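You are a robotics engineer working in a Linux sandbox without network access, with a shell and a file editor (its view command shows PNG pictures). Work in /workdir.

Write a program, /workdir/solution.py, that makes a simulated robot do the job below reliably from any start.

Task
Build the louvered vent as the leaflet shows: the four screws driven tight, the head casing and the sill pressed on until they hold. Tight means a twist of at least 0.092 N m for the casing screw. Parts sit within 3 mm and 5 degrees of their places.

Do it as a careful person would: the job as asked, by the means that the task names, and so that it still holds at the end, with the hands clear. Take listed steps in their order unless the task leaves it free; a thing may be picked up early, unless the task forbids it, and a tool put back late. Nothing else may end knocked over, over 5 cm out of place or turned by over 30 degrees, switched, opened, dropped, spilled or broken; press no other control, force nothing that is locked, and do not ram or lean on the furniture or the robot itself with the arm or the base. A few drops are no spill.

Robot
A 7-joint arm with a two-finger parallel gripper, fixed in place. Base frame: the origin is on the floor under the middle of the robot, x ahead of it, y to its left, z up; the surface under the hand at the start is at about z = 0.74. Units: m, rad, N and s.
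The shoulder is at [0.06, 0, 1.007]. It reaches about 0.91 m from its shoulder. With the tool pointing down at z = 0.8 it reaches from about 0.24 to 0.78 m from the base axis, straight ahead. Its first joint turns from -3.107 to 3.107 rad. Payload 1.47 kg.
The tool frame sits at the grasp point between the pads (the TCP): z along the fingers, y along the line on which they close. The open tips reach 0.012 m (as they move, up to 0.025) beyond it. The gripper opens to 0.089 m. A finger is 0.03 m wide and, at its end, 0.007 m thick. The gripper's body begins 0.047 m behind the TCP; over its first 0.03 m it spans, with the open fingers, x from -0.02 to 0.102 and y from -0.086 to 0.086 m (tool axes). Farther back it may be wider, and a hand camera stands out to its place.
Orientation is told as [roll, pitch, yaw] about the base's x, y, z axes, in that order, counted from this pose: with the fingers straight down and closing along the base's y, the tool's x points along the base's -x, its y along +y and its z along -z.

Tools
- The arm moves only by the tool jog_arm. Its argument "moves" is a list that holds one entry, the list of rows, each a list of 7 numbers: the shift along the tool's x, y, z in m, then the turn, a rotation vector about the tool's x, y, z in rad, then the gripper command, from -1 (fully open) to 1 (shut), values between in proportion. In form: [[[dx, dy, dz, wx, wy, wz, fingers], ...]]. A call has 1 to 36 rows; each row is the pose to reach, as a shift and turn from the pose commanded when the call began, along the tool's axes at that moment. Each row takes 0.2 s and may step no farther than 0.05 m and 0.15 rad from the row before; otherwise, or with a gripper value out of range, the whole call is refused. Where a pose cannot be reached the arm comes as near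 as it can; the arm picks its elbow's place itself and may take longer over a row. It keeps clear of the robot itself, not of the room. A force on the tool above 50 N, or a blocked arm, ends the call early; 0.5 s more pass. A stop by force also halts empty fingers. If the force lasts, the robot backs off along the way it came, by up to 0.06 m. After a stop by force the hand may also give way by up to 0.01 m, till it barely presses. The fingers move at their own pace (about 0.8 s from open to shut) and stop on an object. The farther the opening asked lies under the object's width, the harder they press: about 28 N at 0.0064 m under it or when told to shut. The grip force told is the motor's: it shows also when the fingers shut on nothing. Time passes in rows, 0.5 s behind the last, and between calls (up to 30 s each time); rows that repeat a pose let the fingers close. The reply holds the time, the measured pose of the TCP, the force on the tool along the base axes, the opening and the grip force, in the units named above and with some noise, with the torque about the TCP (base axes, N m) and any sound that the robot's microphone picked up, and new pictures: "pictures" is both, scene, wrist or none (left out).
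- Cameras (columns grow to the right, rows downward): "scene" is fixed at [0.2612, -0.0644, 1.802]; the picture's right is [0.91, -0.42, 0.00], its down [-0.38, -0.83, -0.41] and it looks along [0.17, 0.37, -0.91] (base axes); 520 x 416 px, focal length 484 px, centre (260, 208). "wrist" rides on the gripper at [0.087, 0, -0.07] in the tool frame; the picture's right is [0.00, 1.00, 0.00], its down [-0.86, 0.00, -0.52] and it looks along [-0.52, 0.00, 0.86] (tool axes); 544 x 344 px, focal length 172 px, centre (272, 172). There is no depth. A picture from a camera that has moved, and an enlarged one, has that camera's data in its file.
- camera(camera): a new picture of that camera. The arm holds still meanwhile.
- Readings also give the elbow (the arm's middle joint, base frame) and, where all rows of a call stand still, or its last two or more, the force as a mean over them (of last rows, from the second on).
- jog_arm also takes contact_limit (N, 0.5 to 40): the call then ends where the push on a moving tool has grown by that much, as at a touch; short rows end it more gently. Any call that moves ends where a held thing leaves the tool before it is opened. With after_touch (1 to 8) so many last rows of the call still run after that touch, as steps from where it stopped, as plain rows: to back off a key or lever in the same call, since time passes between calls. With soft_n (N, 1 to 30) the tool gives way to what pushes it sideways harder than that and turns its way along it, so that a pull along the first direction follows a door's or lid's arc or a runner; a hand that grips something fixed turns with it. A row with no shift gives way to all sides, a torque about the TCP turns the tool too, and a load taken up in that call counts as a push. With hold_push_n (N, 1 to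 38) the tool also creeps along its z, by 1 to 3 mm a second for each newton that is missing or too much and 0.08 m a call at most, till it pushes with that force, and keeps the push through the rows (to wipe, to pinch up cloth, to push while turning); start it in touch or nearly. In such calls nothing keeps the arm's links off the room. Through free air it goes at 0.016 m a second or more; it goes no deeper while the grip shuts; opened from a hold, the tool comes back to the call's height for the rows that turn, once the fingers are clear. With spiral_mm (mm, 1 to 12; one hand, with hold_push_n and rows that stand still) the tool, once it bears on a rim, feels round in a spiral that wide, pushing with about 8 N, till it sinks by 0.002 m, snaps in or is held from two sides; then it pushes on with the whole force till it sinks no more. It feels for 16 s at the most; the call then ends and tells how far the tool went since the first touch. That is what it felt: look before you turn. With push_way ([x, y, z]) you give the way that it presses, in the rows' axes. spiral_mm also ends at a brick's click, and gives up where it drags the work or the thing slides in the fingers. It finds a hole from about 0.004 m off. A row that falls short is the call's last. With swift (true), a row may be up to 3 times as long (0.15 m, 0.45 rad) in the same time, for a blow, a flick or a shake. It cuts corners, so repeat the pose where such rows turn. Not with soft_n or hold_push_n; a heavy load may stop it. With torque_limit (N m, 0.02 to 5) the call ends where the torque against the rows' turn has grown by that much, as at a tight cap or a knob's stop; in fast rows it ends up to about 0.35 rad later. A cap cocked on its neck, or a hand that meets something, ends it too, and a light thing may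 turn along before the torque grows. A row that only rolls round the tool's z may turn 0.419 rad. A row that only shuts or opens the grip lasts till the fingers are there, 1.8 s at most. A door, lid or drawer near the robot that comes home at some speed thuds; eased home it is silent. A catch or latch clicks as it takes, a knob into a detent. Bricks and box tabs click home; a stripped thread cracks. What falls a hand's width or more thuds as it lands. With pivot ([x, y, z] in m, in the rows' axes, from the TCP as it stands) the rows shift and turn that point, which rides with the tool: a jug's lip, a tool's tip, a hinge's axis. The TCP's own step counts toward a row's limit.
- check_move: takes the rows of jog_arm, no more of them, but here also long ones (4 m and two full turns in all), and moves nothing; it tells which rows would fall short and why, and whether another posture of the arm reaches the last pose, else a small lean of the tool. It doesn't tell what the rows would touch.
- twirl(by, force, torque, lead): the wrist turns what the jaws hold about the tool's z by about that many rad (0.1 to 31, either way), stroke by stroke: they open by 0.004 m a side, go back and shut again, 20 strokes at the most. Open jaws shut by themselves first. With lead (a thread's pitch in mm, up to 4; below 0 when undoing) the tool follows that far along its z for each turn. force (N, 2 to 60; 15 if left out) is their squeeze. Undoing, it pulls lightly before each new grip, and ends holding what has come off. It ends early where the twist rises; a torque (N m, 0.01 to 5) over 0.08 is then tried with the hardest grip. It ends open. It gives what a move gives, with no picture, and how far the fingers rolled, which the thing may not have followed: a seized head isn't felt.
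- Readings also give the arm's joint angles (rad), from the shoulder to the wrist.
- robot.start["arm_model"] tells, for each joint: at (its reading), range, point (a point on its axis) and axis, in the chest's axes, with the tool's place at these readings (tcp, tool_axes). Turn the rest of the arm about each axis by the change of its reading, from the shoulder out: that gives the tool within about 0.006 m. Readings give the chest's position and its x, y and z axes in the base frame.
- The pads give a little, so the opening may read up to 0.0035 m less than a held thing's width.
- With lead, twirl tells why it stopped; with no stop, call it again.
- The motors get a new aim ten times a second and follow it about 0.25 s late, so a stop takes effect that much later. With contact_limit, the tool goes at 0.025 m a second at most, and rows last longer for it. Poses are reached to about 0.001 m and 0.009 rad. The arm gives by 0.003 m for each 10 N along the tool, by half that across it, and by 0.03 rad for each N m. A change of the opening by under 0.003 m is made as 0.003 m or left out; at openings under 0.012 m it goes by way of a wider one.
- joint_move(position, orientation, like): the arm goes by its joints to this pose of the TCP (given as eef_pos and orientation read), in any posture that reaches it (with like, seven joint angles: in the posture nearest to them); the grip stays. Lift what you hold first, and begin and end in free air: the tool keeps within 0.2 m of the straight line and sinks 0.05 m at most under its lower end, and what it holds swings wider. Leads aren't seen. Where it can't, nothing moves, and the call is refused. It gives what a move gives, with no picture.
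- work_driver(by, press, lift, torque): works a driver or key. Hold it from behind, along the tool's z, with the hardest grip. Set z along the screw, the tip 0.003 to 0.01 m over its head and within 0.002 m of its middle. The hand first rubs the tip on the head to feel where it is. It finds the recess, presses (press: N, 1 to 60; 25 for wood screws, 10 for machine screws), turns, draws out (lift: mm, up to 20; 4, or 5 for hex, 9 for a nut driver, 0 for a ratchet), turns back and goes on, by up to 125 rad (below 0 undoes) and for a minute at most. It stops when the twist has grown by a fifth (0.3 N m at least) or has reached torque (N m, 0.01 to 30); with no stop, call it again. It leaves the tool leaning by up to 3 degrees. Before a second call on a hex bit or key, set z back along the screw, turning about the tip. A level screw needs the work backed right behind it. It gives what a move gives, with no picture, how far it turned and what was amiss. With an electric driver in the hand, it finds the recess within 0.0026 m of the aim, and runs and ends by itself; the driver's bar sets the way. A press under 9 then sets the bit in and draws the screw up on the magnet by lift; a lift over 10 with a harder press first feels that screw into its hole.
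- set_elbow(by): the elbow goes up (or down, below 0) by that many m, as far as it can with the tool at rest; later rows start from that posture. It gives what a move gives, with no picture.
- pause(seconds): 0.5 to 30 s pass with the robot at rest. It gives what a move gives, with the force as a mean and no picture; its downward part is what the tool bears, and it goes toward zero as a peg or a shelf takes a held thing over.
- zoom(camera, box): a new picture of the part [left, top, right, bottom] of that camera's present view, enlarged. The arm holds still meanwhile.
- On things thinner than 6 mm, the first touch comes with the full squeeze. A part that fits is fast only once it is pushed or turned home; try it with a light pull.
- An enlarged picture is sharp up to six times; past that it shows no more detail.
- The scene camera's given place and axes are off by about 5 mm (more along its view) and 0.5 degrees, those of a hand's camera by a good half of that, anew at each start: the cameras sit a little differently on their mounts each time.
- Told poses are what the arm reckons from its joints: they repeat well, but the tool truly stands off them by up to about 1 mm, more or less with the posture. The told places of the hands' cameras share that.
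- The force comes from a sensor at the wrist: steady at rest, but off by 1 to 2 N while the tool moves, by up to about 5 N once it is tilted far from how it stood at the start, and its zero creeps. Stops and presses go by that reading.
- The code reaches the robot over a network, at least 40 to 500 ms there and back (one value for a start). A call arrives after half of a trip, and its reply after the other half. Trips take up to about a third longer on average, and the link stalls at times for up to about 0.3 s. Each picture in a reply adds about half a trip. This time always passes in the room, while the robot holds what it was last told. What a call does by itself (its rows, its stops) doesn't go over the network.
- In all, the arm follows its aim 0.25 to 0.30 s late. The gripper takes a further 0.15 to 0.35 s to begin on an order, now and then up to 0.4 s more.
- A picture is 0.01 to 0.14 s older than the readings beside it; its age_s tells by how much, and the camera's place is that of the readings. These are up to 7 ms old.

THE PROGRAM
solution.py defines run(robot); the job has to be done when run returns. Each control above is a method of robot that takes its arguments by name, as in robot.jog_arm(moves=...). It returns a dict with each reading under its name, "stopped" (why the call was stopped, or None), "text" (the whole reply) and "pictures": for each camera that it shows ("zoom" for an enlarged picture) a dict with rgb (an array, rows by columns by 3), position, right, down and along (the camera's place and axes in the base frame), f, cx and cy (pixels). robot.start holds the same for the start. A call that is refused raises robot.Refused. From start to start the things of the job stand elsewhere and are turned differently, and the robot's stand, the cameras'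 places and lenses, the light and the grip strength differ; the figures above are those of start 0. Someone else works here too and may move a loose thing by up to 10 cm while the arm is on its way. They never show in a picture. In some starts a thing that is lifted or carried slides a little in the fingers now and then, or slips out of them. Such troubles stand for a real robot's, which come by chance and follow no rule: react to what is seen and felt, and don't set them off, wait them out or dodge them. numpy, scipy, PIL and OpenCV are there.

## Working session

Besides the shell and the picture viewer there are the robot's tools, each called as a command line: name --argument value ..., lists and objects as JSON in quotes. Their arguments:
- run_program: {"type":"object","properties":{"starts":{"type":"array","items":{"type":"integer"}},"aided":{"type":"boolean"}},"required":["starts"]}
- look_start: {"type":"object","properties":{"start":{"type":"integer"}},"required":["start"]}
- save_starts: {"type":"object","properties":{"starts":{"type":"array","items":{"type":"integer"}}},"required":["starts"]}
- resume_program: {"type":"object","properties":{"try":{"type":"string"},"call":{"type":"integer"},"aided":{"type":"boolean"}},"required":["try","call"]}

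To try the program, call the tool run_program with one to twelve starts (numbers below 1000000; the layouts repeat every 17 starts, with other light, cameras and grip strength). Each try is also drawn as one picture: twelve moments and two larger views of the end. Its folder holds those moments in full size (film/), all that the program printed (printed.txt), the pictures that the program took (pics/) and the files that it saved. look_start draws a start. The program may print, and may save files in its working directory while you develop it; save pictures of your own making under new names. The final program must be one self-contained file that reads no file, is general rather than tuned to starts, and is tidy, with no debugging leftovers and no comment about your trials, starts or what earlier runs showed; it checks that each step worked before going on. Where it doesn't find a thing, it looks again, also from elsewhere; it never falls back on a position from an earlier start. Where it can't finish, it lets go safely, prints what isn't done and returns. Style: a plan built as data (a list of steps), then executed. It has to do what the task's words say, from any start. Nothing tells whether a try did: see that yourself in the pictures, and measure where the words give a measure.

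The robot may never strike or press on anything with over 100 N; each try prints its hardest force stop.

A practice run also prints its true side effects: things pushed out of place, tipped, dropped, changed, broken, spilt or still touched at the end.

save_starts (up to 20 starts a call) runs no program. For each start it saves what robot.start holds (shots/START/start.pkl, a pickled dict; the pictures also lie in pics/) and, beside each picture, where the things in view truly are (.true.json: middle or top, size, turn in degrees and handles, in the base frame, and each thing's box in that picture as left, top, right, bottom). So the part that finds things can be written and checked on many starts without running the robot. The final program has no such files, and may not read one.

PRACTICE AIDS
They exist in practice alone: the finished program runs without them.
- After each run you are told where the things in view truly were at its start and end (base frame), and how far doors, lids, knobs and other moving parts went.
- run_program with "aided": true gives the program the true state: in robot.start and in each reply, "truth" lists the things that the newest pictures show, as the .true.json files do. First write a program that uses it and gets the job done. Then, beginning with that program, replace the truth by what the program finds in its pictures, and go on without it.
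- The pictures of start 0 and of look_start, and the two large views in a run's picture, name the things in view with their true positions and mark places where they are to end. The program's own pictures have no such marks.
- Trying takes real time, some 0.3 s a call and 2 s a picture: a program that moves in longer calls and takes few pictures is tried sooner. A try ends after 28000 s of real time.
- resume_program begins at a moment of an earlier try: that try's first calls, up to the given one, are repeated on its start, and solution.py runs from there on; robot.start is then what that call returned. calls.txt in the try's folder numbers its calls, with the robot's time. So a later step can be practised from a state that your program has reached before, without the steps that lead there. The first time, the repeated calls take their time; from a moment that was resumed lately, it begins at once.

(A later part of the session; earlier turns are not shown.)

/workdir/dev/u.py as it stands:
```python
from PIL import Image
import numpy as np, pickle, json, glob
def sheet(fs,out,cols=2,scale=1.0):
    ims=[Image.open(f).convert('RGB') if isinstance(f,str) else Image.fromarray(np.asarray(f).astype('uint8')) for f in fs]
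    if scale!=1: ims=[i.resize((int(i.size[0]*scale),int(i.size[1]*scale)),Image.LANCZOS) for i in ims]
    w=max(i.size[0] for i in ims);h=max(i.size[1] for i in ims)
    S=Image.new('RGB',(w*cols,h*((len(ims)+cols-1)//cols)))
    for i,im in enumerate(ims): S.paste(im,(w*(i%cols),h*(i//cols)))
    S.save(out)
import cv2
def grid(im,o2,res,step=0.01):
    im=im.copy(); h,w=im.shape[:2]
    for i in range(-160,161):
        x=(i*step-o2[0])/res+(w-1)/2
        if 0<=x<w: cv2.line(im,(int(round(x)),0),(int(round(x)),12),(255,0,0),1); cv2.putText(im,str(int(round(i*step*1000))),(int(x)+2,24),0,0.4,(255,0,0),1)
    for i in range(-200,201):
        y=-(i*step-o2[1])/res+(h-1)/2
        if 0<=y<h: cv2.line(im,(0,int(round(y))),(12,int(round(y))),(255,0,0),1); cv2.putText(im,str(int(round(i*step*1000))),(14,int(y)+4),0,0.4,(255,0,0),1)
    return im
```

run_program --starts '[0,1,2,3,4,5,6,7,8,9,10,11]' --aided true

```text
start 0: the program ran to its end; ended at 23 s after 26 calls; force stops 0; side effects: none; picture: runs/022_start0/film.png
truly, at the start (base frame, m): louver slat middle [0.126, 0.55, 0.774], turned 45.0 degrees; louver slat middle [0.146, 0.57, 0.774], turned 45.0 degrees; louver slat middle [0.166, 0.59, 0.774], turned 45.0 degrees; louver slat middle [0.185, 0.609, 0.774], turned 45.0 degrees; louver slat middle [0.205, 0.629, 0.774], turned 45.0 degrees; louver slat middle [0.225, 0.649, 0.774], turned 45.0 degrees; louver slat middle [0.245, 0.669, 0.774], turned 45.0 degrees; louver slat middle [0.265, 0.689, 0.774], turned 45.0 degrees; louver slat middle [0.284, 0.708, 0.774], turned 45.0 degrees; side casing middle [0.297, 0.303, 0.746], turned -45.0 degrees; side casing middle [0.331, 0.399, 0.746], turned 135.0 degrees; head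 casing middle [0.563, 0.205, 0.755], turned -46.0 degrees; dark sill middle [0.608, 0.11, 0.753], turned 138.0 degrees; casing screw middle [0.435, 0.152, 0.743], turned -135.0 degrees; casing screw middle [0.523, 0.233, 0.743], turned 155.0 degrees; casing screw middle [0.654, -0.005, 0.743], turned -93.0 degrees
truly, at the end (base frame, m): louver slat middle [0.126, 0.55, 0.774], turned 45.0 degrees; louver slat middle [0.146, 0.57, 0.774], turned 45.0 degrees; louver slat middle [0.166, 0.59, 0.774], turned 45.0 degrees; louver slat middle [0.185, 0.609, 0.774], turned 45.0 degrees; louver slat middle [0.205, 0.629, 0.774], turned 45.0 degrees; louver slat middle [0.225, 0.649, 0.774], turned 45.0 degrees; louver slat middle [0.245, 0.669, 0.774], turned 45.0 degrees; louver slat middle [0.265, 0.689, 0.774], turned 45.0 degrees; louver slat middle [0.284, 0.708, 0.774], turned 45.0 degrees; side casing middle [0.297, 0.303, 0.746], turned -45.0 degrees; side casing middle [0.331, 0.399, 0.746], turned 135.0 degrees; head casing middle [0.563, 0.205, 0.755], turned -46.0 degrees; dark sill middle [0.608, 0.11, 0.753], turned 138.0 degrees; casing screw middle [0.654, -0.005, 0.743], turned -93.0 degrees; electric cross screwdriver middle [0.75, 0.338, 0.899], turned -26.0 degrees; way bar (green end pushed in: it drives in; red: o middle [0.747, 0.334, 0.848], slid to 0.005 (shut -0.005, open 0.005)
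truly, parts that move: way bar (green end pushed in: it drives in; red: o slides from -5 (shut) to 5 (open) mm: 5 at the start, 5 to 5 on the way, 5 at the end
ease 0.21 ease 0.51

start 1: the program ran to its end; ended at 14 s after 33 calls; force stops 0; side effects: none; picture: runs/022_start1/film.png
truly, at the start (base frame, m): louver slat middle [0.055, 0.55, 0.774], turned 45.0 degrees; louver slat middle [0.075, 0.57, 0.774], turned 45.0 degrees; louver slat middle [0.095, 0.59, 0.774], turned 45.0 degrees; louver slat middle [0.115, 0.61, 0.774], turned 45.0 degrees; louver slat middle [0.134, 0.629, 0.774], turned 45.0 degrees; louver slat middle [0.154, 0.649, 0.774], turned 45.0 degrees; louver slat middle [0.174, 0.669, 0.774], turned 45.0 degrees; louver slat middle [0.194, 0.689, 0.774], turned 45.0 degrees; louver slat middle [0.214, 0.708, 0.774], turned 45.0 degrees; side casing middle [0.229, 0.303, 0.746], turned -43.0 degrees; side casing middle [0.344, 0.324, 0.746], turned 136.0 degrees; head casing middle [0.478, 0.186, 0.755], turned -44.0 degrees; dark sill middle [0.77, 0.156, 0.753], turned -14.0 degrees; casing screw middle [0.53, 0.166, 0.743], turned -175.0 degrees; casing screw middle [0.351, 0.155, 0.743], turned -99.0 degrees; casing screw middle [0.598, -0.016, 0.743], turned -64.0 degrees
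truly, at the end (base frame, m): louver slat middle [0.055, 0.55, 0.774], turned 45.0 degrees; louver slat middle [0.075, 0.57, 0.774], turned 45.0 degrees; louver slat middle [0.095, 0.59, 0.774], turned 45.0 degrees; louver slat middle [0.115, 0.61, 0.774], turned 45.0 degrees; louver slat middle [0.134, 0.629, 0.774], turned 45.0 degrees; louver slat middle [0.154, 0.649, 0.774], turned 45.0 degrees; louver slat middle [0.174, 0.669, 0.774], turned 45.0 degrees; louver slat middle [0.194, 0.689, 0.774], turned 45.0 degrees; louver slat middle [0.214, 0.708, 0.774], turned 45.0 degrees; side casing middle [0.229, 0.303, 0.746], turned -43.0 degrees; side casing middle [0.344, 0.324, 0.746], turned 136.0 degrees; head casing middle [0.478, 0.186, 0.755], turned -44.0 degrees; dark sill middle [0.77, 0.156, 0.753], turned -14.0 degrees; casing screw middle [0.53, 0.166, 0.743], turned -175.0 degrees; casing screw middle [0.631, 0.017, 0.743], turned -55.0 degrees; electric cross screwdriver middle [0.613, 0.307, 0.899], turned -24.0 degrees
truly, parts that move: way bar (green end pushed in: it drives in; red: o slides from -5 (shut) to 5 (open) mm: 5 at the start, 5 to 5 on the way, 5 at the end
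ease 0.21 ease 0.32 ease 0.23

start 2: the program ran to its end; ended at 19 s after 32 calls; force stops 0; side effects: none; picture: runs/022_start2/film.png
truly, at the start (base frame, m): louver slat middle [0.197, 0.479, 0.774], turned 45.0 degrees; louver slat middle [0.216, 0.499, 0.774], turned 45.0 degrees; louver slat middle [0.236, 0.519, 0.774], turned 45.0 degrees; louver slat middle [0.256, 0.539, 0.774], turned 45.0 degrees; louver slat middle [0.276, 0.559, 0.774], turned 45.0 degrees; louver slat middle [0.296, 0.578, 0.774], turned 45.0 degrees; louver slat middle [0.315, 0.598, 0.774], turned 45.0 degrees; louver slat middle [0.335, 0.618, 0.774], turned 45.0 degrees; louver slat middle [0.355, 0.638, 0.774], turned 45.0 degrees; side casing middle [0.376, 0.235, 0.746], turned -45.0 degrees; side casing middle [0.365, 0.328, 0.746], turned -50.0 degrees; head casing middle [0.704, 0.172, 0.755], turned -45.0 degrees; dark sill middle [0.744, 0.078, 0.753], turned -50.0 degrees; casing screw middle [0.625, 0.033, 0.743], turned 158.0 degrees; casing screw middle [0.878, 0.094, 0.743], turned 100.0 degrees; vent frame middle [0.534, 0.392, 0.769], turned -45.0 degrees
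truly, at the end (base frame, m): louver slat middle [0.197, 0.479, 0.774], turned 45.0 degrees; louver slat middle [0.216, 0.499, 0.774], turned 45.0 degrees; louver slat middle [0.236, 0.519, 0.774], turned 45.0 degrees; louver slat middle [0.256, 0.539, 0.774], turned 45.0 degrees; louver slat middle [0.276, 0.559, 0.774], turned 45.0 degrees; louver slat middle [0.296, 0.578, 0.774], turned 45.0 degrees; louver slat middle [0.315, 0.598, 0.774], turned 45.0 degrees; louver slat middle [0.335, 0.618, 0.774], turned 45.0 degrees; louver slat middle [0.355, 0.638, 0.774], turned 45.0 degrees; side casing middle [0.376, 0.235, 0.746], turned -45.0 degrees; side casing middle [0.365, 0.328, 0.746], turned -50.0 degrees; head casing middle [0.704, 0.172, 0.755], turned -45.0 degrees; dark sill middle [0.744, 0.078, 0.753], turned -50.0 degrees; casing screw middle [0.625, 0.033, 0.743], turned 158.0 degrees; casing screw middle [0.878, 0.094, 0.743], turned 100.0 degrees; electric cross screwdriver middle [0.852, 0.286, 0.899], turned -24.0 degrees
ease 0.21 ease 0.53 ease 0.54

start 3: the program ran to its end; ended at 23 s after 29 calls; force stops 0; side effects: none; picture: runs/022_start3/film.png
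truly, at the start (base frame, m): louver slat middle [0.197, 0.409, 0.774], turned 45.0 degrees; louver slat middle [0.216, 0.429, 0.774], turned 45.0 degrees; louver slat middle [0.236, 0.448, 0.774], turned 45.0 degrees; louver slat middle [0.256, 0.468, 0.774], turned 45.0 degrees; louver slat middle [0.276, 0.488, 0.774], turned 45.0 degrees; louver slat middle [0.296, 0.508, 0.774], turned 45.0 degrees; louver slat middle [0.315, 0.528, 0.774], turned 45.0 degrees; louver slat middle [0.335, 0.547, 0.774], turned 45.0 degrees; louver slat middle [0.355, 0.567, 0.774], turned 45.0 degrees; side casing middle [0.298, 0.242, 0.746], turned -41.0 degrees; side casing middle [0.408, 0.248, 0.746], turned -44.0 degrees; head casing middle [0.598, 0.069, 0.755], turned -34.0 degrees; dark sill middle [0.7, 0.01, 0.753], turned -43.0 degrees; casing screw middle [0.719, 0.144, 0.743], turned 67.0 degrees; casing screw middle [0.879, -0.081, 0.743], turned 13.0 degrees; casing screw middle [0.808, -0.049, 0.743], turned -38.0 degrees
truly, at the end (base frame, m): louver slat middle [0.197, 0.409, 0.774], turned 45.0 degrees; louver slat middle [0.216, 0.429, 0.774], turned 45.0 degrees; louver slat middle [0.236, 0.448, 0.774], turned 45.0 degrees; louver slat middle [0.256, 0.468, 0.774], turned 45.0 degrees; louver slat middle [0.276, 0.488, 0.774], turned 45.0 degrees; louver slat middle [0.296, 0.508, 0.774], turned 45.0 degrees; louver slat middle [0.315, 0.528, 0.774], turned 45.0 degrees; louver slat middle [0.335, 0.547, 0.774], turned 45.0 degrees; louver slat middle [0.355, 0.567, 0.774], turned 45.0 degrees; side casing middle [0.298, 0.242, 0.746], turned -41.0 degrees; side casing middle [0.408, 0.248, 0.746], turned -44.0 degrees; head casing middle [0.598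, 0.069, 0.755], turned -34.0 degrees; dark sill middle [0.7, 0.01, 0.753], turned -43.0 degrees; casing screw middle [0.719, 0.144, 0.743], turned 67.0 degrees; casing screw middle [0.879, -0.081, 0.743], turned 13.0 degrees; casing screw middle [0.687, 0.172, 0.743], turned -21.0 degrees
ease 0.21 ease 0.52

start 4: the program ran to its end; ended at 27 s after 34 calls; force stops 0; side effects: none; picture: runs/022_start4/film.png
truly, at the start (base frame, m): louver slat middle [0.126, 0.409, 0.774], turned 45.0 degrees; louver slat middle [0.146, 0.428, 0.774], turned 45.0 degrees; louver slat middle [0.166, 0.448, 0.774], turned 45.0 degrees; louver slat middle [0.185, 0.468, 0.774], turned 45.0 degrees; louver slat middle [0.205, 0.488, 0.774], turned 45.0 degrees; louver slat middle [0.225, 0.508, 0.774], turned 45.0 degrees; louver slat middle [0.245, 0.527, 0.774], turned 45.0 degrees; louver slat middle [0.265, 0.547, 0.774], turned 45.0 degrees; louver slat middle [0.284, 0.567, 0.774], turned 45.0 degrees; side casing middle [0.31, 0.173, 0.746], turned -39.0 degrees; side casing middle [0.379, 0.218, 0.746], turned -45.0 degrees; head casing middle [0.54, 0.049, 0.755], turned 116.0 degrees; dark sill middle [0.633, -0.005, 0.753], turned -37.0 degrees
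truly, at the end (base frame, m): louver slat middle [0.126, 0.409, 0.774], turned 45.0 degrees; louver slat middle [0.146, 0.428, 0.774], turned 45.0 degrees; louver slat middle [0.166, 0.448, 0.774], turned 45.0 degrees; louver slat middle [0.185, 0.468, 0.774], turned 45.0 degrees; louver slat middle [0.205, 0.488, 0.774], turned 45.0 degrees; louver slat middle [0.225, 0.508, 0.774], turned 45.0 degrees; louver slat middle [0.245, 0.527, 0.774], turned 45.0 degrees; louver slat middle [0.265, 0.547, 0.774], turned 45.0 degrees; louver slat middle [0.284, 0.567, 0.774], turned 45.0 degrees; side casing middle [0.31, 0.173, 0.746], turned -39.0 degrees; side casing middle [0.379, 0.218, 0.746], turned -45.0 degrees; head casing middle [0.54, 0.049, 0.755], turned 116.0 degrees; dark sill middle [0.633, -0.005, 0.753], turned -37.0 degrees; casing screw middle [0.865, 0.097, 0.743], turned -46.0 degrees; casing screw middle [0.682, -0.133, 0.743], turned -9.0 degrees; casing screw middle [0.728, -0.047, 0.743], turned -78.0 degrees
truly, parts that move: way bar (green end pushed in: it drives in; red: o slides from -5 (shut) to 5 (open) mm: 5 at the start, 5 to 5 on the way, 5 at the end
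ease 0.21 ease 0.47 ease 0.25

start 5: the program ran to its end; ended at 15 s after 34 calls; force stops 0; side effects: none; picture: runs/022_start5/film.png
truly, at the start (base frame, m): louver slat middle [0.161, 0.444, 0.774], turned 45.0 degrees; louver slat middle [0.181, 0.464, 0.774], turned 45.0 degrees; louver slat middle [0.201, 0.484, 0.774], turned 45.0 degrees; louver slat middle [0.221, 0.503, 0.774], turned 45.0 degrees; louver slat middle [0.24, 0.523, 0.774], turned 45.0 degrees; louver slat middle [0.26, 0.543, 0.774], turned 45.0 degrees; louver slat middle [0.28, 0.563, 0.774], turned 45.0 degrees; louver slat middle [0.3, 0.583, 0.774], turned 45.0 degrees; louver slat middle [0.32, 0.602, 0.774], turned 45.0 degrees; side casing middle [0.328, 0.215, 0.746], turned -47.0 degrees; side casing middle [0.345, 0.295, 0.746], turned -48.0 degrees; head casing middle [0.591, 0.105, 0.755], turned -45.0 degrees; dark sill middle [0.695, 0.054, 0.753], turned -45.0 degrees; casing screw middle [0.683, -0.151, 0.743], turned 60.0 degrees; vent frame middle [0.499, 0.357, 0.769], turned -45.0 degrees; vent leaflet middle [0.619, 0.549, 0.873], turned -41.0 degrees
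truly, at the end (base frame, m): louver slat middle [0.161, 0.444, 0.774], turned 45.0 degrees; louver slat middle [0.181, 0.464, 0.774], turned 45.0 degrees; louver slat middle [0.201, 0.484, 0.774], turned 45.0 degrees; louver slat middle [0.221, 0.503, 0.774], turned 45.0 degrees; louver slat middle [0.24, 0.523, 0.774], turned 45.0 degrees; louver slat middle [0.26, 0.543, 0.774], turned 45.0 degrees; louver slat middle [0.28, 0.563, 0.774], turned 45.0 degrees; louver slat middle [0.3, 0.583, 0.774], turned 45.0 degrees; louver slat middle [0.32, 0.602, 0.774], turned 45.0 degrees; side casing middle [0.328, 0.215, 0.746], turned -47.0 degrees; side casing middle [0.345, 0.295, 0.746], turned -48.0 degrees; head casing middle [0.591, 0.105, 0.755], turned -45.0 degrees; dark sill middle [0.695, 0.054, 0.753], turned -45.0 degrees; casing screw middle [0.683, -0.151, 0.743], turned 60.0 degrees; electric cross screwdriver middle [0.783, 0.246, 0.899], turned -47.0 degrees; way bar (green end pushed in: it drives in; red: o middle [0.78, 0.243, 0.848], slid to 0.005 (shut -0.005, open 0.005)
truly, parts that move: way bar (green end pushed in: it drives in; red: o slides from -5 (shut) to 5 (open) mm: 5 at the start, 5 to 5 on the way, 5 at the end
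ease 0.21 ease 0.52 ease 0.52

start 6: the program ran to its end; ended at 15 s after 33 calls; force stops 0; side effects: none; picture: runs/022_start6/film.png
truly, at the start (base frame, m): louver slat middle [0.091, 0.515, 0.774], turned 45.0 degrees; louver slat middle [0.11, 0.535, 0.774], turned 45.0 degrees; louver slat middle [0.13, 0.554, 0.774], turned 45.0 degrees; louver slat middle [0.15, 0.574, 0.774], turned 45.0 degrees; louver slat middle [0.17, 0.594, 0.774], turned 45.0 degrees; louver slat middle [0.19, 0.614, 0.774], turned 45.0 degrees; louver slat middle [0.209, 0.634, 0.774], turned 45.0 degrees; louver slat middle [0.229, 0.653, 0.774], turned 45.0 degrees; louver slat middle [0.249, 0.673, 0.774], turned 45.0 degrees; side casing middle [0.197, 0.334, 0.746], turned -47.0 degrees; side casing middle [0.365, 0.277, 0.746], turned -50.0 degrees; head casing middle [0.54, 0.151, 0.755], turned -43.0 degrees; dark sill middle [0.56, 0.09, 0.753], turned -46.0 degrees; vent frame middle [0.428, 0.428, 0.769], turned -45.0 degrees
truly, at the end (base frame, m): louver slat middle [0.091, 0.515, 0.774], turned 45.0 degrees; louver slat middle [0.11, 0.535, 0.774], turned 45.0 degrees; louver slat middle [0.13, 0.554, 0.774], turned 45.0 degrees; louver slat middle [0.15, 0.574, 0.774], turned 45.0 degrees; louver slat middle [0.17, 0.594, 0.774], turned 45.0 degrees; louver slat middle [0.19, 0.614, 0.774], turned 45.0 degrees; louver slat middle [0.209, 0.634, 0.774], turned 45.0 degrees; louver slat middle [0.229, 0.653, 0.774], turned 45.0 degrees; louver slat middle [0.249, 0.673, 0.774], turned 45.0 degrees; side casing middle [0.197, 0.334, 0.746], turned -47.0 degrees; side casing middle [0.365, 0.277, 0.746], turned -50.0 degrees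; head casing middle [0.54, 0.151, 0.755], turned -43.0 degrees; dark sill middle [0.56, 0.09, 0.753], turned -46.0 degrees; casing screw middle [0.732, 0.144, 0.743], turned -61.0 degrees; casing screw middle [0.736, 0.049, 0.743], turned -173.0 degrees; casing screw middle [0.666, 0.006, 0.743], turned -59.0 degrees
truly, parts that move: way bar (green end pushed in: it drives in; red: o slides from -5 (shut) to 5 (open) mm: 5 at the start, 5 to 5 on the way, 5 at the end
ease 0.21 ease 0.39 ease 0.44

start 7: the program ran to its end; ended at 19 s after 33 calls; force stops 0; side effects: none; picture: runs/022_start7/film.png
truly, at the start (base frame, m): louver slat middle [0.126, 0.409, 0.774], turned 45.0 degrees; louver slat middle [0.146, 0.428, 0.774], turned 45.0 degrees; louver slat middle [0.166, 0.448, 0.774], turned 45.0 degrees; louver slat middle [0.185, 0.468, 0.774], turned 45.0 degrees; louver slat middle [0.205, 0.488, 0.774], turned 45.0 degrees; louver slat middle [0.225, 0.508, 0.774], turned 45.0 degrees; louver slat middle [0.245, 0.527, 0.774], turned 45.0 degrees; louver slat middle [0.265, 0.547, 0.774], turned 45.0 degrees; louver slat middle [0.284, 0.567, 0.774], turned 45.0 degrees; side casing middle [0.306, 0.164, 0.746], turned -45.0 degrees; side casing middle [0.34, 0.254, 0.746], turned -48.0 degrees; head casing middle [0.555, 0.053, 0.755], turned -45.0 degrees; dark sill middle [0.654, 0.06, 0.753], turned -47.0 degrees; vent frame middle [0.463, 0.322, 0.769], turned -45.0 degrees; electric cross screwdriver middle [0.773, 0.228, 0.899], turned -35.0 degrees; vent leaflet middle [0.588, 0.598, 0.873], turned -42.0 degrees
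truly, at the end (base frame, m): louver slat middle [0.126, 0.409, 0.774], turned 45.0 degrees; louver slat middle [0.146, 0.428, 0.774], turned 45.0 degrees; louver slat middle [0.166, 0.448, 0.774], turned 45.0 degrees; louver slat middle [0.185, 0.468, 0.774], turned 45.0 degrees; louver slat middle [0.205, 0.488, 0.774], turned 45.0 degrees; louver slat middle [0.225, 0.508, 0.774], turned 45.0 degrees; louver slat middle [0.245, 0.527, 0.774], turned 45.0 degrees; louver slat middle [0.265, 0.547, 0.774], turned 45.0 degrees; louver slat middle [0.284, 0.567, 0.774], turned 45.0 degrees; side casing middle [0.306, 0.164, 0.746], turned -45.0 degrees; side casing middle [0.34, 0.254, 0.746], turned -48.0 degrees; head casing middle [0.555, 0.053, 0.755], turned -45.0 degrees; dark sill middle [0.654, 0.06, 0.753], turned -47.0 degrees; casing screw middle [0.765, -0.02, 0.743], turned 21.0 degrees; electric cross screwdriver middle [0.773, 0.228, 0.899], turned -35.0 degrees; way bar (green end pushed in: it drives in; red: o middle [0.771, 0.224, 0.848], slid to 0.005 (shut -0.005, open 0.005)
truly, parts that move: way bar (green end pushed in: it drives in; red: o slides from -5 (shut) to 5 (open) mm: 5 at the start, 5 to 5 on the way, 5 at the end
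ease 0.21 ease 0.48 ease 0.53

start 8: the program ran to its end; ended at 20 s after 34 calls; force stops 0; side effects: none; picture: runs/022_start8/film.png
truly, at the start (base frame, m): louver slat middle [0.428, 0.45, 0.774], turned 0.0 degrees; louver slat middle [0.456, 0.45, 0.774], turned 0.0 degrees; louver slat middle [0.484, 0.45, 0.774], turned 0.0 degrees; louver slat middle [0.512, 0.45, 0.774], turned 0.0 degrees; louver slat middle [0.54, 0.45, 0.774], turned 0.0 degrees; louver slat middle [0.568, 0.45, 0.774], turned 0.0 degrees; louver slat middle [0.596, 0.45, 0.774], turned 0.0 degrees; louver slat middle [0.624, 0.45, 0.774], turned 0.0 degrees; louver slat middle [0.652, 0.45, 0.774], turned 0.0 degrees; side casing middle [0.366, 0.27, 0.746], turned 92.0 degrees; side casing middle [0.45, 0.17, 0.746], turned -99.0 degrees; head casing middle [0.515, -0.089, 0.755], turned -100.0 degrees; dark sill middle [0.381, -0.256, 0.753], turned 11.0 degrees; casing screw middle [0.461, -0.223, 0.743], turned 162.0 degrees; casing screw middle [0.411, -0.003, 0.743], turned 147.0 degrees; vent frame middle [0.605, 0.15, 0.769], turned -90.0 degrees
truly, at the end (base frame, m): louver slat middle [0.428, 0.45, 0.774], turned 0.0 degrees; louver slat middle [0.456, 0.45, 0.774], turned 0.0 degrees; louver slat middle [0.484, 0.45, 0.774], turned 0.0 degrees; louver slat middle [0.512, 0.45, 0.774], turned 0.0 degrees; louver slat middle [0.54, 0.45, 0.774], turned 0.0 degrees; louver slat middle [0.568, 0.45, 0.774], turned 0.0 degrees; louver slat middle [0.596, 0.45, 0.774], turned 0.0 degrees; louver slat middle [0.624, 0.45, 0.774], turned 0.0 degrees; louver slat middle [0.652, 0.45, 0.774], turned 0.0 degrees; side casing middle [0.366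, 0.27, 0.746], turned 92.0 degrees; side casing middle [0.45, 0.17, 0.746], turned -99.0 degrees; head casing middle [0.515, -0.089, 0.755], turned -100.0 degrees; dark sill middle [0.381, -0.256, 0.753], turned 11.0 degrees; casing screw middle [0.656, -0.347, 0.743], turned 16.0 degrees; casing screw middle [0.609, -0.223, 0.743], turned -145.0 degrees; electric cross screwdriver middle [0.762, -0.164, 0.899], turned -117.0 degrees
ease 0.21 ease 0.22 ease 0.47

start 9: the program ran to its end; ended at 27 s after 34 calls; force stops 0; side effects: none; picture: runs/022_start9/film.png
truly, at the start (base frame, m): louver slat middle [0.378, 0.15, 0.774], turned 0.0 degrees; louver slat middle [0.406, 0.15, 0.774], turned 0.0 degrees; louver slat middle [0.434, 0.15, 0.774], turned 0.0 degrees; louver slat middle [0.462, 0.15, 0.774], turned 0.0 degrees; louver slat middle [0.49, 0.15, 0.774], turned 0.0 degrees; louver slat middle [0.518, 0.15, 0.774], turned 0.0 degrees; louver slat middle [0.546, 0.15, 0.774], turned 0.0 degrees; louver slat middle [0.574, 0.15, 0.774], turned 0.0 degrees; louver slat middle [0.602, 0.15, 0.774], turned 0.0 degrees; side casing middle [0.346, -0.115, 0.746], turned -91.0 degrees; side casing middle [0.409, -0.129, 0.746], turned -87.0 degrees; head casing middle [0.43, -0.404, 0.755], turned -90.0 degrees; dark sill middle [0.402, -0.501, 0.753], turned 92.0 degrees; casing screw middle [0.521, -0.606, 0.743], turned -66.0 degrees
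truly, at the end (base frame, m): louver slat middle [0.378, 0.15, 0.774], turned 0.0 degrees; louver slat middle [0.406, 0.15, 0.774], turned 0.0 degrees; louver slat middle [0.434, 0.15, 0.774], turned 0.0 degrees; louver slat middle [0.462, 0.15, 0.774], turned 0.0 degrees; louver slat middle [0.49, 0.15, 0.774], turned 0.0 degrees; louver slat middle [0.518, 0.15, 0.774], turned 0.0 degrees; louver slat middle [0.546, 0.15, 0.774], turned 0.0 degrees; louver slat middle [0.574, 0.15, 0.774], turned 0.0 degrees; louver slat middle [0.602, 0.15, 0.774], turned 0.0 degrees; side casing middle [0.346, -0.115, 0.746], turned -91.0 degrees; side casing middle [0.409, -0.129, 0.746], turned -87.0 degrees; head casing middle [0.43, -0.404, 0.755], turned -90.0 degrees; dark sill middle [0.402, -0.501, 0.753], turned 92.0 degrees; casing screw middle [0.521, -0.606, 0.743], turned -66.0 degrees; casing screw middle [0.549, -0.46, 0.743], turned -164.0 degrees; electric cross screwdriver middle [0.618, -0.418, 0.899], turned -88.0 degrees
ease 0.21 ease 0.52 ease 0.4

start 10: the program ran to its end; ended at 24 s after 33 calls; force stops 0; side effects: none; picture: runs/022_start10/film.png
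truly, at the start (base frame, m): louver slat middle [0.126, 0.479, 0.774], turned 45.0 degrees; louver slat middle [0.146, 0.499, 0.774], turned 45.0 degrees; louver slat middle [0.166, 0.519, 0.774], turned 45.0 degrees; louver slat middle [0.185, 0.539, 0.774], turned 45.0 degrees; louver slat middle [0.205, 0.559, 0.774], turned 45.0 degrees; louver slat middle [0.225, 0.578, 0.774], turned 45.0 degrees; louver slat middle [0.245, 0.598, 0.774], turned 45.0 degrees; louver slat middle [0.265, 0.618, 0.774], turned 45.0 degrees; louver slat middle [0.284, 0.638, 0.774], turned 45.0 degrees; side casing middle [0.333, 0.217, 0.746], turned -48.0 degrees; side casing middle [0.36, 0.293, 0.746], turned -39.0 degrees; head casing middle [0.551, 0.13, 0.755], turned -66.0 degrees; dark sill middle [0.629, 0.05, 0.753], turned -49.0 degrees; vent frame middle [0.463, 0.392, 0.769], turned -45.0 degrees
truly, at the end (base frame, m): louver slat middle [0.126, 0.479, 0.774], turned 45.0 degrees; louver slat middle [0.146, 0.499, 0.774], turned 45.0 degrees; louver slat middle [0.166, 0.519, 0.774], turned 45.0 degrees; louver slat middle [0.185, 0.539, 0.774], turned 45.0 degrees; louver slat middle [0.205, 0.559, 0.774], turned 45.0 degrees; louver slat middle [0.225, 0.578, 0.774], turned 45.0 degrees; louver slat middle [0.245, 0.598, 0.774], turned 45.0 degrees; louver slat middle [0.265, 0.618, 0.774], turned 45.0 degrees; louver slat middle [0.284, 0.638, 0.774], turned 45.0 degrees; side casing middle [0.333, 0.217, 0.746], turned -48.0 degrees; side casing middle [0.36, 0.293, 0.746], turned -39.0 degrees; head casing middle [0.551, 0.13, 0.755], turned -66.0 degrees; dark sill middle [0.629, 0.05, 0.753], turned -49.0 degrees; casing screw middle [0.609, 0.256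, 0.743], turned 42.0 degrees; casing screw middle [0.72, -0.023, 0.743], turned -36.0 degrees; casing screw middle [0.751, -0.07, 0.743], turned 24.0 degrees
truly, parts that move: way bar (green end pushed in: it drives in; red: o slides from -5 (shut) to 5 (open) mm: 5 at the start, 5 to 5 on the way, 5 at the end
ease 0.21 ease 0.48 ease 0.53

start 11: the program ran to its end; ended at 21 s after 34 calls; force stops 0; side effects: none; picture: runs/022_start11/film.png
truly, at the start (base frame, m): louver slat middle [0.161, 0.373, 0.774], turned 45.0 degrees; louver slat middle [0.181, 0.393, 0.774], turned 45.0 degrees; louver slat middle [0.201, 0.413, 0.774], turned 45.0 degrees; louver slat middle [0.221, 0.433, 0.774], turned 45.0 degrees; louver slat middle [0.24, 0.453, 0.774], turned 45.0 degrees; louver slat middle [0.26, 0.472, 0.774], turned 45.0 degrees; louver slat middle [0.28, 0.492, 0.774], turned 45.0 degrees; louver slat middle [0.3, 0.512, 0.774], turned 45.0 degrees; louver slat middle [0.32, 0.532, 0.774], turned 45.0 degrees; side casing middle [0.321, 0.152, 0.746], turned -50.0 degrees; side casing middle [0.369, 0.213, 0.746], turned -45.0 degrees; head casing middle [0.598, 0.023, 0.755], turned -43.0 degrees; dark sill middle [0.669, -0.022, 0.753], turned -31.0 degrees; vent frame middle [0.499, 0.286, 0.769], turned -45.0 degrees
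truly, at the end (base frame, m): louver slat middle [0.161, 0.373, 0.774], turned 45.0 degrees; louver slat middle [0.181, 0.393, 0.774], turned 45.0 degrees; louver slat middle [0.201, 0.413, 0.774], turned 45.0 degrees; louver slat middle [0.221, 0.433, 0.774], turned 45.0 degrees; louver slat middle [0.24, 0.453, 0.774], turned 45.0 degrees; louver slat middle [0.26, 0.472, 0.774], turned 45.0 degrees; louver slat middle [0.28, 0.492, 0.774], turned 45.0 degrees; louver slat middle [0.3, 0.512, 0.774], turned 45.0 degrees; louver slat middle [0.32, 0.532, 0.774], turned 45.0 degrees; side casing middle [0.321, 0.152, 0.746], turned -50.0 degrees; side casing middle [0.369, 0.213, 0.746], turned -45.0 degrees; head casing middle [0.598, 0.023, 0.755], turned -43.0 degrees; dark sill middle [0.669, -0.022, 0.753], turned -31.0 degrees; casing screw middle [0.809, -0.027, 0.743], turned 123.0 degrees; casing screw middle [0.635, 0.151, 0.743], turned -102.0 degrees; casing screw middle [0.72, -0.115, 0.743], turned -155.0 degrees
truly, parts that move: way bar (green end pushed in: it drives in; red: o slides from -5 (shut) to 5 (open) mm: 5 at the start, 5 to 5 on the way, 5 at the end
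ease 0.21 ease 0.53 ease 0.53
```

run_program --starts '[12,13,14,15,16]' --aided true

```text
start 12: the program ran to its end; ended at 32 s after 34 calls; force stops 0; side effects: none; picture: runs/023_start12/film.png
truly, at the start (base frame, m): louver slat middle [0.161, 0.373, 0.774], turned 45.0 degrees; louver slat middle [0.181, 0.393, 0.774], turned 45.0 degrees; louver slat middle [0.201, 0.413, 0.774], turned 45.0 degrees; louver slat middle [0.221, 0.433, 0.774], turned 45.0 degrees; louver slat middle [0.241, 0.452, 0.774], turned 45.0 degrees; louver slat middle [0.26, 0.472, 0.774], turned 45.0 degrees; louver slat middle [0.28, 0.492, 0.774], turned 45.0 degrees; louver slat middle [0.3, 0.512, 0.774], turned 45.0 degrees; louver slat middle [0.32, 0.532, 0.774], turned 45.0 degrees; side casing middle [0.302, 0.157, 0.746], turned -45.0 degrees; side casing middle [0.439, 0.146, 0.746], turned -42.0 degrees; head casing middle [0.587, -0.011, 0.755], turned -49.0 degrees; dark sill middle [0.643, -0.035, 0.753], turned -45.0 degrees; casing screw middle [0.412, 0.024, 0.743], turned -146.0 degrees; electric cross screwdriver middle [0.7, 0.144, 0.899], turned -37.0 degrees; cross screwdriver middle [0.768, 0.095, 0.841], turned -37.0 degrees
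truly, at the end (base frame, m): louver slat middle [0.161, 0.373, 0.774], turned 45.0 degrees; louver slat middle [0.181, 0.393, 0.774], turned 45.0 degrees; louver slat middle [0.201, 0.413, 0.774], turned 45.0 degrees; louver slat middle [0.221, 0.433, 0.774], turned 45.0 degrees; louver slat middle [0.241, 0.452, 0.774], turned 45.0 degrees; louver slat middle [0.26, 0.472, 0.774], turned 45.0 degrees; louver slat middle [0.28, 0.492, 0.774], turned 45.0 degrees; louver slat middle [0.3, 0.512, 0.774], turned 45.0 degrees; louver slat middle [0.32, 0.532, 0.774], turned 45.0 degrees; side casing middle [0.302, 0.157, 0.746], turned -45.0 degrees; side casing middle [0.439, 0.146, 0.746], turned -42.0 degrees; head casing middle [0.587, -0.011, 0.755], turned -49.0 degrees; dark sill middle [0.643, -0.035, 0.753], turned -45.0 degrees; casing screw middle [0.613, 0.113, 0.743], turned 97.0 degrees; casing screw middle [0.726, -0.18, 0.743], turned -11.0 degrees; casing screw middle [0.626, -0.133, 0.743], turned -117.0 degrees
truly, parts that move: way bar (green end pushed in: it drives in; red: o slides from -5 (shut) to 5 (open) mm: 5 at the start, 5 to 5 on the way, 5 at the end
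ease 0.21 ease 0.52 ease 0.29

start 13: the program ran to its end; ended at 30 s after 33 calls; force stops 0; side effects: none; picture: runs/023_start13/film.png
truly, at the start (base frame, m): louver slat middle [0.055, 0.479, 0.774], turned 45.0 degrees; louver slat middle [0.075, 0.499, 0.774], turned 45.0 degrees; louver slat middle [0.095, 0.519, 0.774], turned 45.0 degrees; louver slat middle [0.115, 0.539, 0.774], turned 45.0 degrees; louver slat middle [0.134, 0.559, 0.774], turned 45.0 degrees; louver slat middle [0.154, 0.578, 0.774], turned 45.0 degrees; louver slat middle [0.174, 0.598, 0.774], turned 45.0 degrees; louver slat middle [0.194, 0.618, 0.774], turned 45.0 degrees; louver slat middle [0.214, 0.638, 0.774], turned 45.0 degrees; side casing middle [0.254, 0.204, 0.746], turned -48.0 degrees; side casing middle [0.3, 0.302, 0.746], turned -46.0 degrees; head casing middle [0.48, 0.165, 0.755], turned -45.0 degrees; dark sill middle [0.551, 0.045, 0.753], turned -39.0 degrees; casing screw middle [0.452, 0.055, 0.743], turned -36.0 degrees; casing screw middle [0.495, 0.087, 0.743], turned -98.0 degrees; electric cross screwdriver middle [0.629, 0.278, 0.899], turned -55.0 degrees
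truly, at the end (base frame, m): louver slat middle [0.055, 0.479, 0.774], turned 45.0 degrees; louver slat middle [0.075, 0.499, 0.774], turned 45.0 degrees; louver slat middle [0.095, 0.519, 0.774], turned 45.0 degrees; louver slat middle [0.115, 0.539, 0.774], turned 45.0 degrees; louver slat middle [0.134, 0.559, 0.774], turned 45.0 degrees; louver slat middle [0.154, 0.578, 0.774], turned 45.0 degrees; louver slat middle [0.174, 0.598, 0.774], turned 45.0 degrees; louver slat middle [0.194, 0.618, 0.774], turned 45.0 degrees; louver slat middle [0.214, 0.638, 0.774], turned 45.0 degrees; side casing middle [0.254, 0.204, 0.746], turned -48.0 degrees; side casing middle [0.3, 0.302, 0.746], turned -46.0 degrees; head casing middle [0.48, 0.165, 0.755], turned -45.0 degrees; dark sill middle [0.551, 0.045, 0.753], turned -39.0 degrees; casing screw middle [0.64, 0.02, 0.743], turned 18.0 degrees; casing screw middle [0.618, 0.167, 0.743], turned -78.0 degrees; electric cross screwdriver middle [0.629, 0.278, 0.899], turned -55.0 degrees
truly, parts that move: way bar (green end pushed in: it drives in; red: o slides from -5 (shut) to 5 (open) mm: 5 at the start, 5 to 5 on the way, 5 at the end
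ease 0.21 ease 0.29 ease 0.24

start 14: the program ran to its end; ended at 14 s after 27 calls; force stops 0; side effects: none; picture: runs/023_start14/film.png
truly, at the start (base frame, m): louver slat middle [0.232, 0.515, 0.774], turned 45.0 degrees; louver slat middle [0.252, 0.535, 0.774], turned 45.0 degrees; louver slat middle [0.272, 0.554, 0.774], turned 45.0 degrees; louver slat middle [0.291, 0.574, 0.774], turned 45.0 degrees; louver slat middle [0.311, 0.594, 0.774], turned 45.0 degrees; louver slat middle [0.331, 0.614, 0.774], turned 45.0 degrees; louver slat middle [0.351, 0.633, 0.774], turned 45.0 degrees; louver slat middle [0.371, 0.653, 0.774], turned 45.0 degrees; louver slat middle [0.39, 0.673, 0.774], turned 45.0 degrees; side casing middle [0.426, 0.254, 0.746], turned -41.0 degrees; side casing middle [0.458, 0.363, 0.746], turned -41.0 degrees; head casing middle [0.659, 0.18, 0.755], turned 154.0 degrees; dark sill middle [0.765, 0.113, 0.753], turned -43.0 degrees; casing screw middle [0.867, -0.005, 0.743], turned -97.0 degrees; casing screw middle [0.661, 0.007, 0.743], turned -91.0 degrees; casing screw middle [0.724, -0.026, 0.743], turned 28.0 degrees
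truly, at the end (base frame, m): louver slat middle [0.232, 0.515, 0.774], turned 45.0 degrees; louver slat middle [0.252, 0.535, 0.774], turned 45.0 degrees; louver slat middle [0.272, 0.554, 0.774], turned 45.0 degrees; louver slat middle [0.291, 0.574, 0.774], turned 45.0 degrees; louver slat middle [0.311, 0.594, 0.774], turned 45.0 degrees; louver slat middle [0.331, 0.614, 0.774], turned 45.0 degrees; louver slat middle [0.351, 0.633, 0.774], turned 45.0 degrees; louver slat middle [0.371, 0.653, 0.774], turned 45.0 degrees; louver slat middle [0.39, 0.673, 0.774], turned 45.0 degrees; side casing middle [0.426, 0.254, 0.746], turned -41.0 degrees; side casing middle [0.458, 0.363, 0.746], turned -41.0 degrees; head casing middle [0.659, 0.18, 0.755], turned 154.0 degrees; dark sill middle [0.765, 0.113, 0.753], turned -43.0 degrees; casing screw middle [0.661, 0.007, 0.743], turned -91.0 degrees; casing screw middle [0.724, -0.026, 0.743], turned 28.0 degrees; casing screw middle [0.589, 0.237, 0.743], turned 170.0 degrees
ease 0.21 ease 0.54

start 15: the program ran to its end; ended at 23 s after 34 calls; force stops 0; side effects: none; picture: runs/023_start15/film.png
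truly, at the start (base frame, m): louver slat middle [0.328, 0.2, 0.774], turned 0.0 degrees; louver slat middle [0.356, 0.2, 0.774], turned 0.0 degrees; louver slat middle [0.384, 0.2, 0.774], turned 0.0 degrees; louver slat middle [0.412, 0.2, 0.774], turned 0.0 degrees; louver slat middle [0.44, 0.2, 0.774], turned 0.0 degrees; louver slat middle [0.468, 0.2, 0.774], turned 0.0 degrees; louver slat middle [0.496, 0.2, 0.774], turned 0.0 degrees; louver slat middle [0.524, 0.2, 0.774], turned 0.0 degrees; louver slat middle [0.552, 0.2, 0.774], turned 0.0 degrees; side casing middle [0.289, -0.032, 0.746], turned -87.0 degrees; side casing middle [0.379, -0.128, 0.746], turned -95.0 degrees; head casing middle [0.363, -0.357, 0.755], turned -79.0 degrees; dark sill middle [0.38, -0.43, 0.753], turned -90.0 degrees; casing screw middle [0.267, -0.505, 0.743], turned 129.0 degrees; casing screw middle [0.289, -0.561, 0.743], turned -105.0 degrees; casing screw middle [0.463, -0.465, 0.743], turned -110.0 degrees
truly, at the end (base frame, m): louver slat middle [0.328, 0.2, 0.774], turned 0.0 degrees; louver slat middle [0.356, 0.2, 0.774], turned 0.0 degrees; louver slat middle [0.384, 0.2, 0.774], turned 0.0 degrees; louver slat middle [0.412, 0.2, 0.774], turned 0.0 degrees; louver slat middle [0.44, 0.2, 0.774], turned 0.0 degrees; louver slat middle [0.468, 0.2, 0.774], turned 0.0 degrees; louver slat middle [0.496, 0.2, 0.774], turned 0.0 degrees; louver slat middle [0.524, 0.2, 0.774], turned 0.0 degrees; louver slat middle [0.552, 0.2, 0.774], turned 0.0 degrees; side casing middle [0.289, -0.032, 0.746], turned -87.0 degrees; side casing middle [0.379, -0.128, 0.746], turned -95.0 degrees; head casing middle [0.363, -0.357, 0.755], turned -79.0 degrees; dark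 sill middle [0.38, -0.43, 0.753], turned -90.0 degrees; casing screw middle [0.289, -0.561, 0.743], turned -105.0 degrees; casing screw middle [0.463, -0.465, 0.743], turned -110.0 degrees; casing screw middle [0.497, -0.524, 0.743], turned -75.0 degrees
truly, parts that move: way bar (green end pushed in: it drives in; red: o slides from -5 (shut) to 5 (open) mm: 5 at the start, 5 to 5 on the way, 5 at the end
ease 0.21 ease 0.45 ease 0.31

start 16: the program ran to its end; ended at 27 s after 33 calls; force stops 0; side effects: none; picture: runs/023_start16/film.png
truly, at the start (base frame, m): louver slat middle [0.161, 0.515, 0.774], turned 45.0 degrees; louver slat middle [0.181, 0.535, 0.774], turned 45.0 degrees; louver slat middle [0.201, 0.554, 0.774], turned 45.0 degrees; louver slat middle [0.221, 0.574, 0.774], turned 45.0 degrees; louver slat middle [0.24, 0.594, 0.774], turned 45.0 degrees; louver slat middle [0.26, 0.614, 0.774], turned 45.0 degrees; louver slat middle [0.28, 0.634, 0.774], turned 45.0 degrees; louver slat middle [0.3, 0.653, 0.774], turned 45.0 degrees; louver slat middle [0.32, 0.673, 0.774], turned 45.0 degrees; side casing middle [0.312, 0.304, 0.746], turned -49.0 degrees; side casing middle [0.354, 0.383, 0.746], turned -45.0 degrees; head casing middle [0.582, 0.163, 0.755], turned -44.0 degrees; dark sill middle [0.643, 0.089, 0.753], turned -56.0 degrees; casing screw middle [0.473, 0.14, 0.743], turned -105.0 degrees; vent frame middle [0.499, 0.428, 0.769], turned -45.0 degrees; electric cross screwdriver middle [0.805, 0.285, 0.899], turned -73.0 degrees
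truly, at the end (base frame, m): louver slat middle [0.161, 0.515, 0.774], turned 45.0 degrees; louver slat middle [0.181, 0.535, 0.774], turned 45.0 degrees; louver slat middle [0.201, 0.554, 0.774], turned 45.0 degrees; louver slat middle [0.221, 0.574, 0.774], turned 45.0 degrees; louver slat middle [0.24, 0.594, 0.774], turned 45.0 degrees; louver slat middle [0.26, 0.614, 0.774], turned 45.0 degrees; louver slat middle [0.28, 0.634, 0.774], turned 45.0 degrees; louver slat middle [0.3, 0.653, 0.774], turned 45.0 degrees; louver slat middle [0.32, 0.673, 0.774], turned 45.0 degrees; side casing middle [0.312, 0.304, 0.746], turned -49.0 degrees; side casing middle [0.354, 0.383, 0.746], turned -45.0 degrees; head casing middle [0.582, 0.163, 0.755], turned -44.0 degrees; dark sill middle [0.643, 0.089, 0.753], turned -56.0 degrees; electric cross screwdriver middle [0.805, 0.285, 0.899], turned -73.0 degrees; cross screwdriver middle [0.83, 0.205, 0.841], turned -73.0 degrees; way bar (green end pushed in: it drives in; red: o middle [0.801, 0.284, 0.848], slid to 0.005 (shut -0.005, open 0.005)
truly, parts that move: way bar (green end pushed in: it drives in; red: o slides from -5 (shut) to 5 (open) mm: 5 at the start, 5 to 5 on the way, 5 at the end
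ease 0.21 ease 0.52 ease 0.52
```

```bash
cd /workdir; cat > dev/data.py <<'E'
import pickle,glob,numpy as np
def folder(i): return glob.glob(f'/workdir/runs/02[23]_start{i}')[0]
def load(i,n): return pickle.load(open(f'{folder(i)}/{n}.pkl','rb'))
E
python3 - <<'E'
import sys; sys.path.insert(0,'dev')
from u import *; from data import *
sheet([f'{folder(i)}/r0.png' for i in range(17)][:12],'pics/a.png',3,1.0)
for i in range(17):
    T,p,R,am=load(i,'T'); sh=np.array([0.06,0,0]); y=np.degrees(np.arctan2(R[1,0],R[0,0]))
    print(i,' '.join('(%d,%d)r%d y%d'%(*((np.array(t['centre'])-p)@R*1000)[:2],np.hypot(*(np.array(t['centre'])-sh)[:2])*1000,(t['yaw']-np.degrees(np.arctan2(t['centre'][1],t['centre'][0]-.06))+180)%360-180) for t in T.values() if 'casing screw' in t['name']), [(t['name'][:6],np.round((np.array(t['centre'])-p)@R*1000)[:2].tolist(),round(t['yaw']-y)) for t in T.values() if 'leaflet' in t['name'] or 'electric' in t['name']])
print({t['name']:t['size'] for i in range(17) for t in load(i,'T')[0].values()})
E
```

```text
0 (199,-239)r404 y-157 (204,-120)r518 y128 (465,-196)r594 y-92 []
1 (484,-146)r571 y-56 (484,-193)r538 y-62 (307,-112)r498 y165 (188,-247)r329 y-127 [('electr', [266.0, 46.0], 21)]
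2 (318,-189)r565 y154 (454,32)r823 y93 (205,-99)r576 y-70 [('electr', [300.0, 150.0], 21)]
3 (256,4)r674 y54 (528,-41)r822 y18 (456,-68)r749 y-34 (214,1)r650 y-36 []
4 (476,-167)r636 y3 (447,-73)r669 y-73 (353,-247)r489 y-73 (442,124)r810 y-52 [('electr', [251.0, 49.0], 1)]
5 (489,-228)r641 y73 (450,-169)r642 y110 (299,-133)r558 y97 (316,-215)r510 y-139 [('electr', [280.0, 123.0], -2)]
6 (485,-50)r677 y-177 (475,-198)r566 y-131 (466,-130)r606 y-59 (415,13)r687 y-73 [('electr', [288.0, 106.0], 21)]
7 (454,-28)r705 y22 (150,-123)r441 y-57 (196,-181)r417 y-128 (295,-218)r459 y-174 [('electr', [285.0, 153.0], 10)]
8 (496,51)r689 y46 (373,-143)r458 y-168 (152,-194)r351 y147 (373,4)r592 y-122 [('electr', [314.0, 157.0], -27)]
9 (455,-33)r761 y-13 (310,-5)r671 y-120 (162,-206)r424 y-123 (188,-158)r476 y-24 [('electr', [268.0, 63.0], 2)]
10 (475,-111)r660 y-34 (199,6)r605 y17 (369,-259)r483 y-171 (530,-123)r694 y29 [('electr', [310.0, 107.0], -20)]
11 (441,-1)r749 y125 (158,-119)r474 y154 (192,1)r594 y-116 (440,-126)r669 y-145 [('electr', [319.0, 108.0], 15)]
12 (490,-168)r689 y4 (386,-205)r581 y-103 (203,-41)r564 y85 (124,-246)r352 y-149 [('electr', [243.0, 42.0], 8)]
13 (280,-196)r395 y-43 (438,-87)r580 y16 (318,0)r582 y-94 (288,-143)r443 y-109 [('electr', [248.0, 87.0], -10)]
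14 (516,-95)r807 y-96 (362,-232)r601 y-91 (430,-211)r664 y30 []
15 (461,-216)r605 y-37 (405,-238)r545 y-163 (365,-41)r615 y-60 (424,-8)r682 y-24 [('electr', [304.0, 80.0], 36)]
16 (445,-133)r659 y-18 (138,-106)r526 y-120 (201,-6)r640 y-164 (185,-221)r436 y-123 [('electr', [318.0, 116.0], -28)]Traceback (most recent call last):
  File "<stdin>", line 7, in <module>
KeyError: 'size'
```

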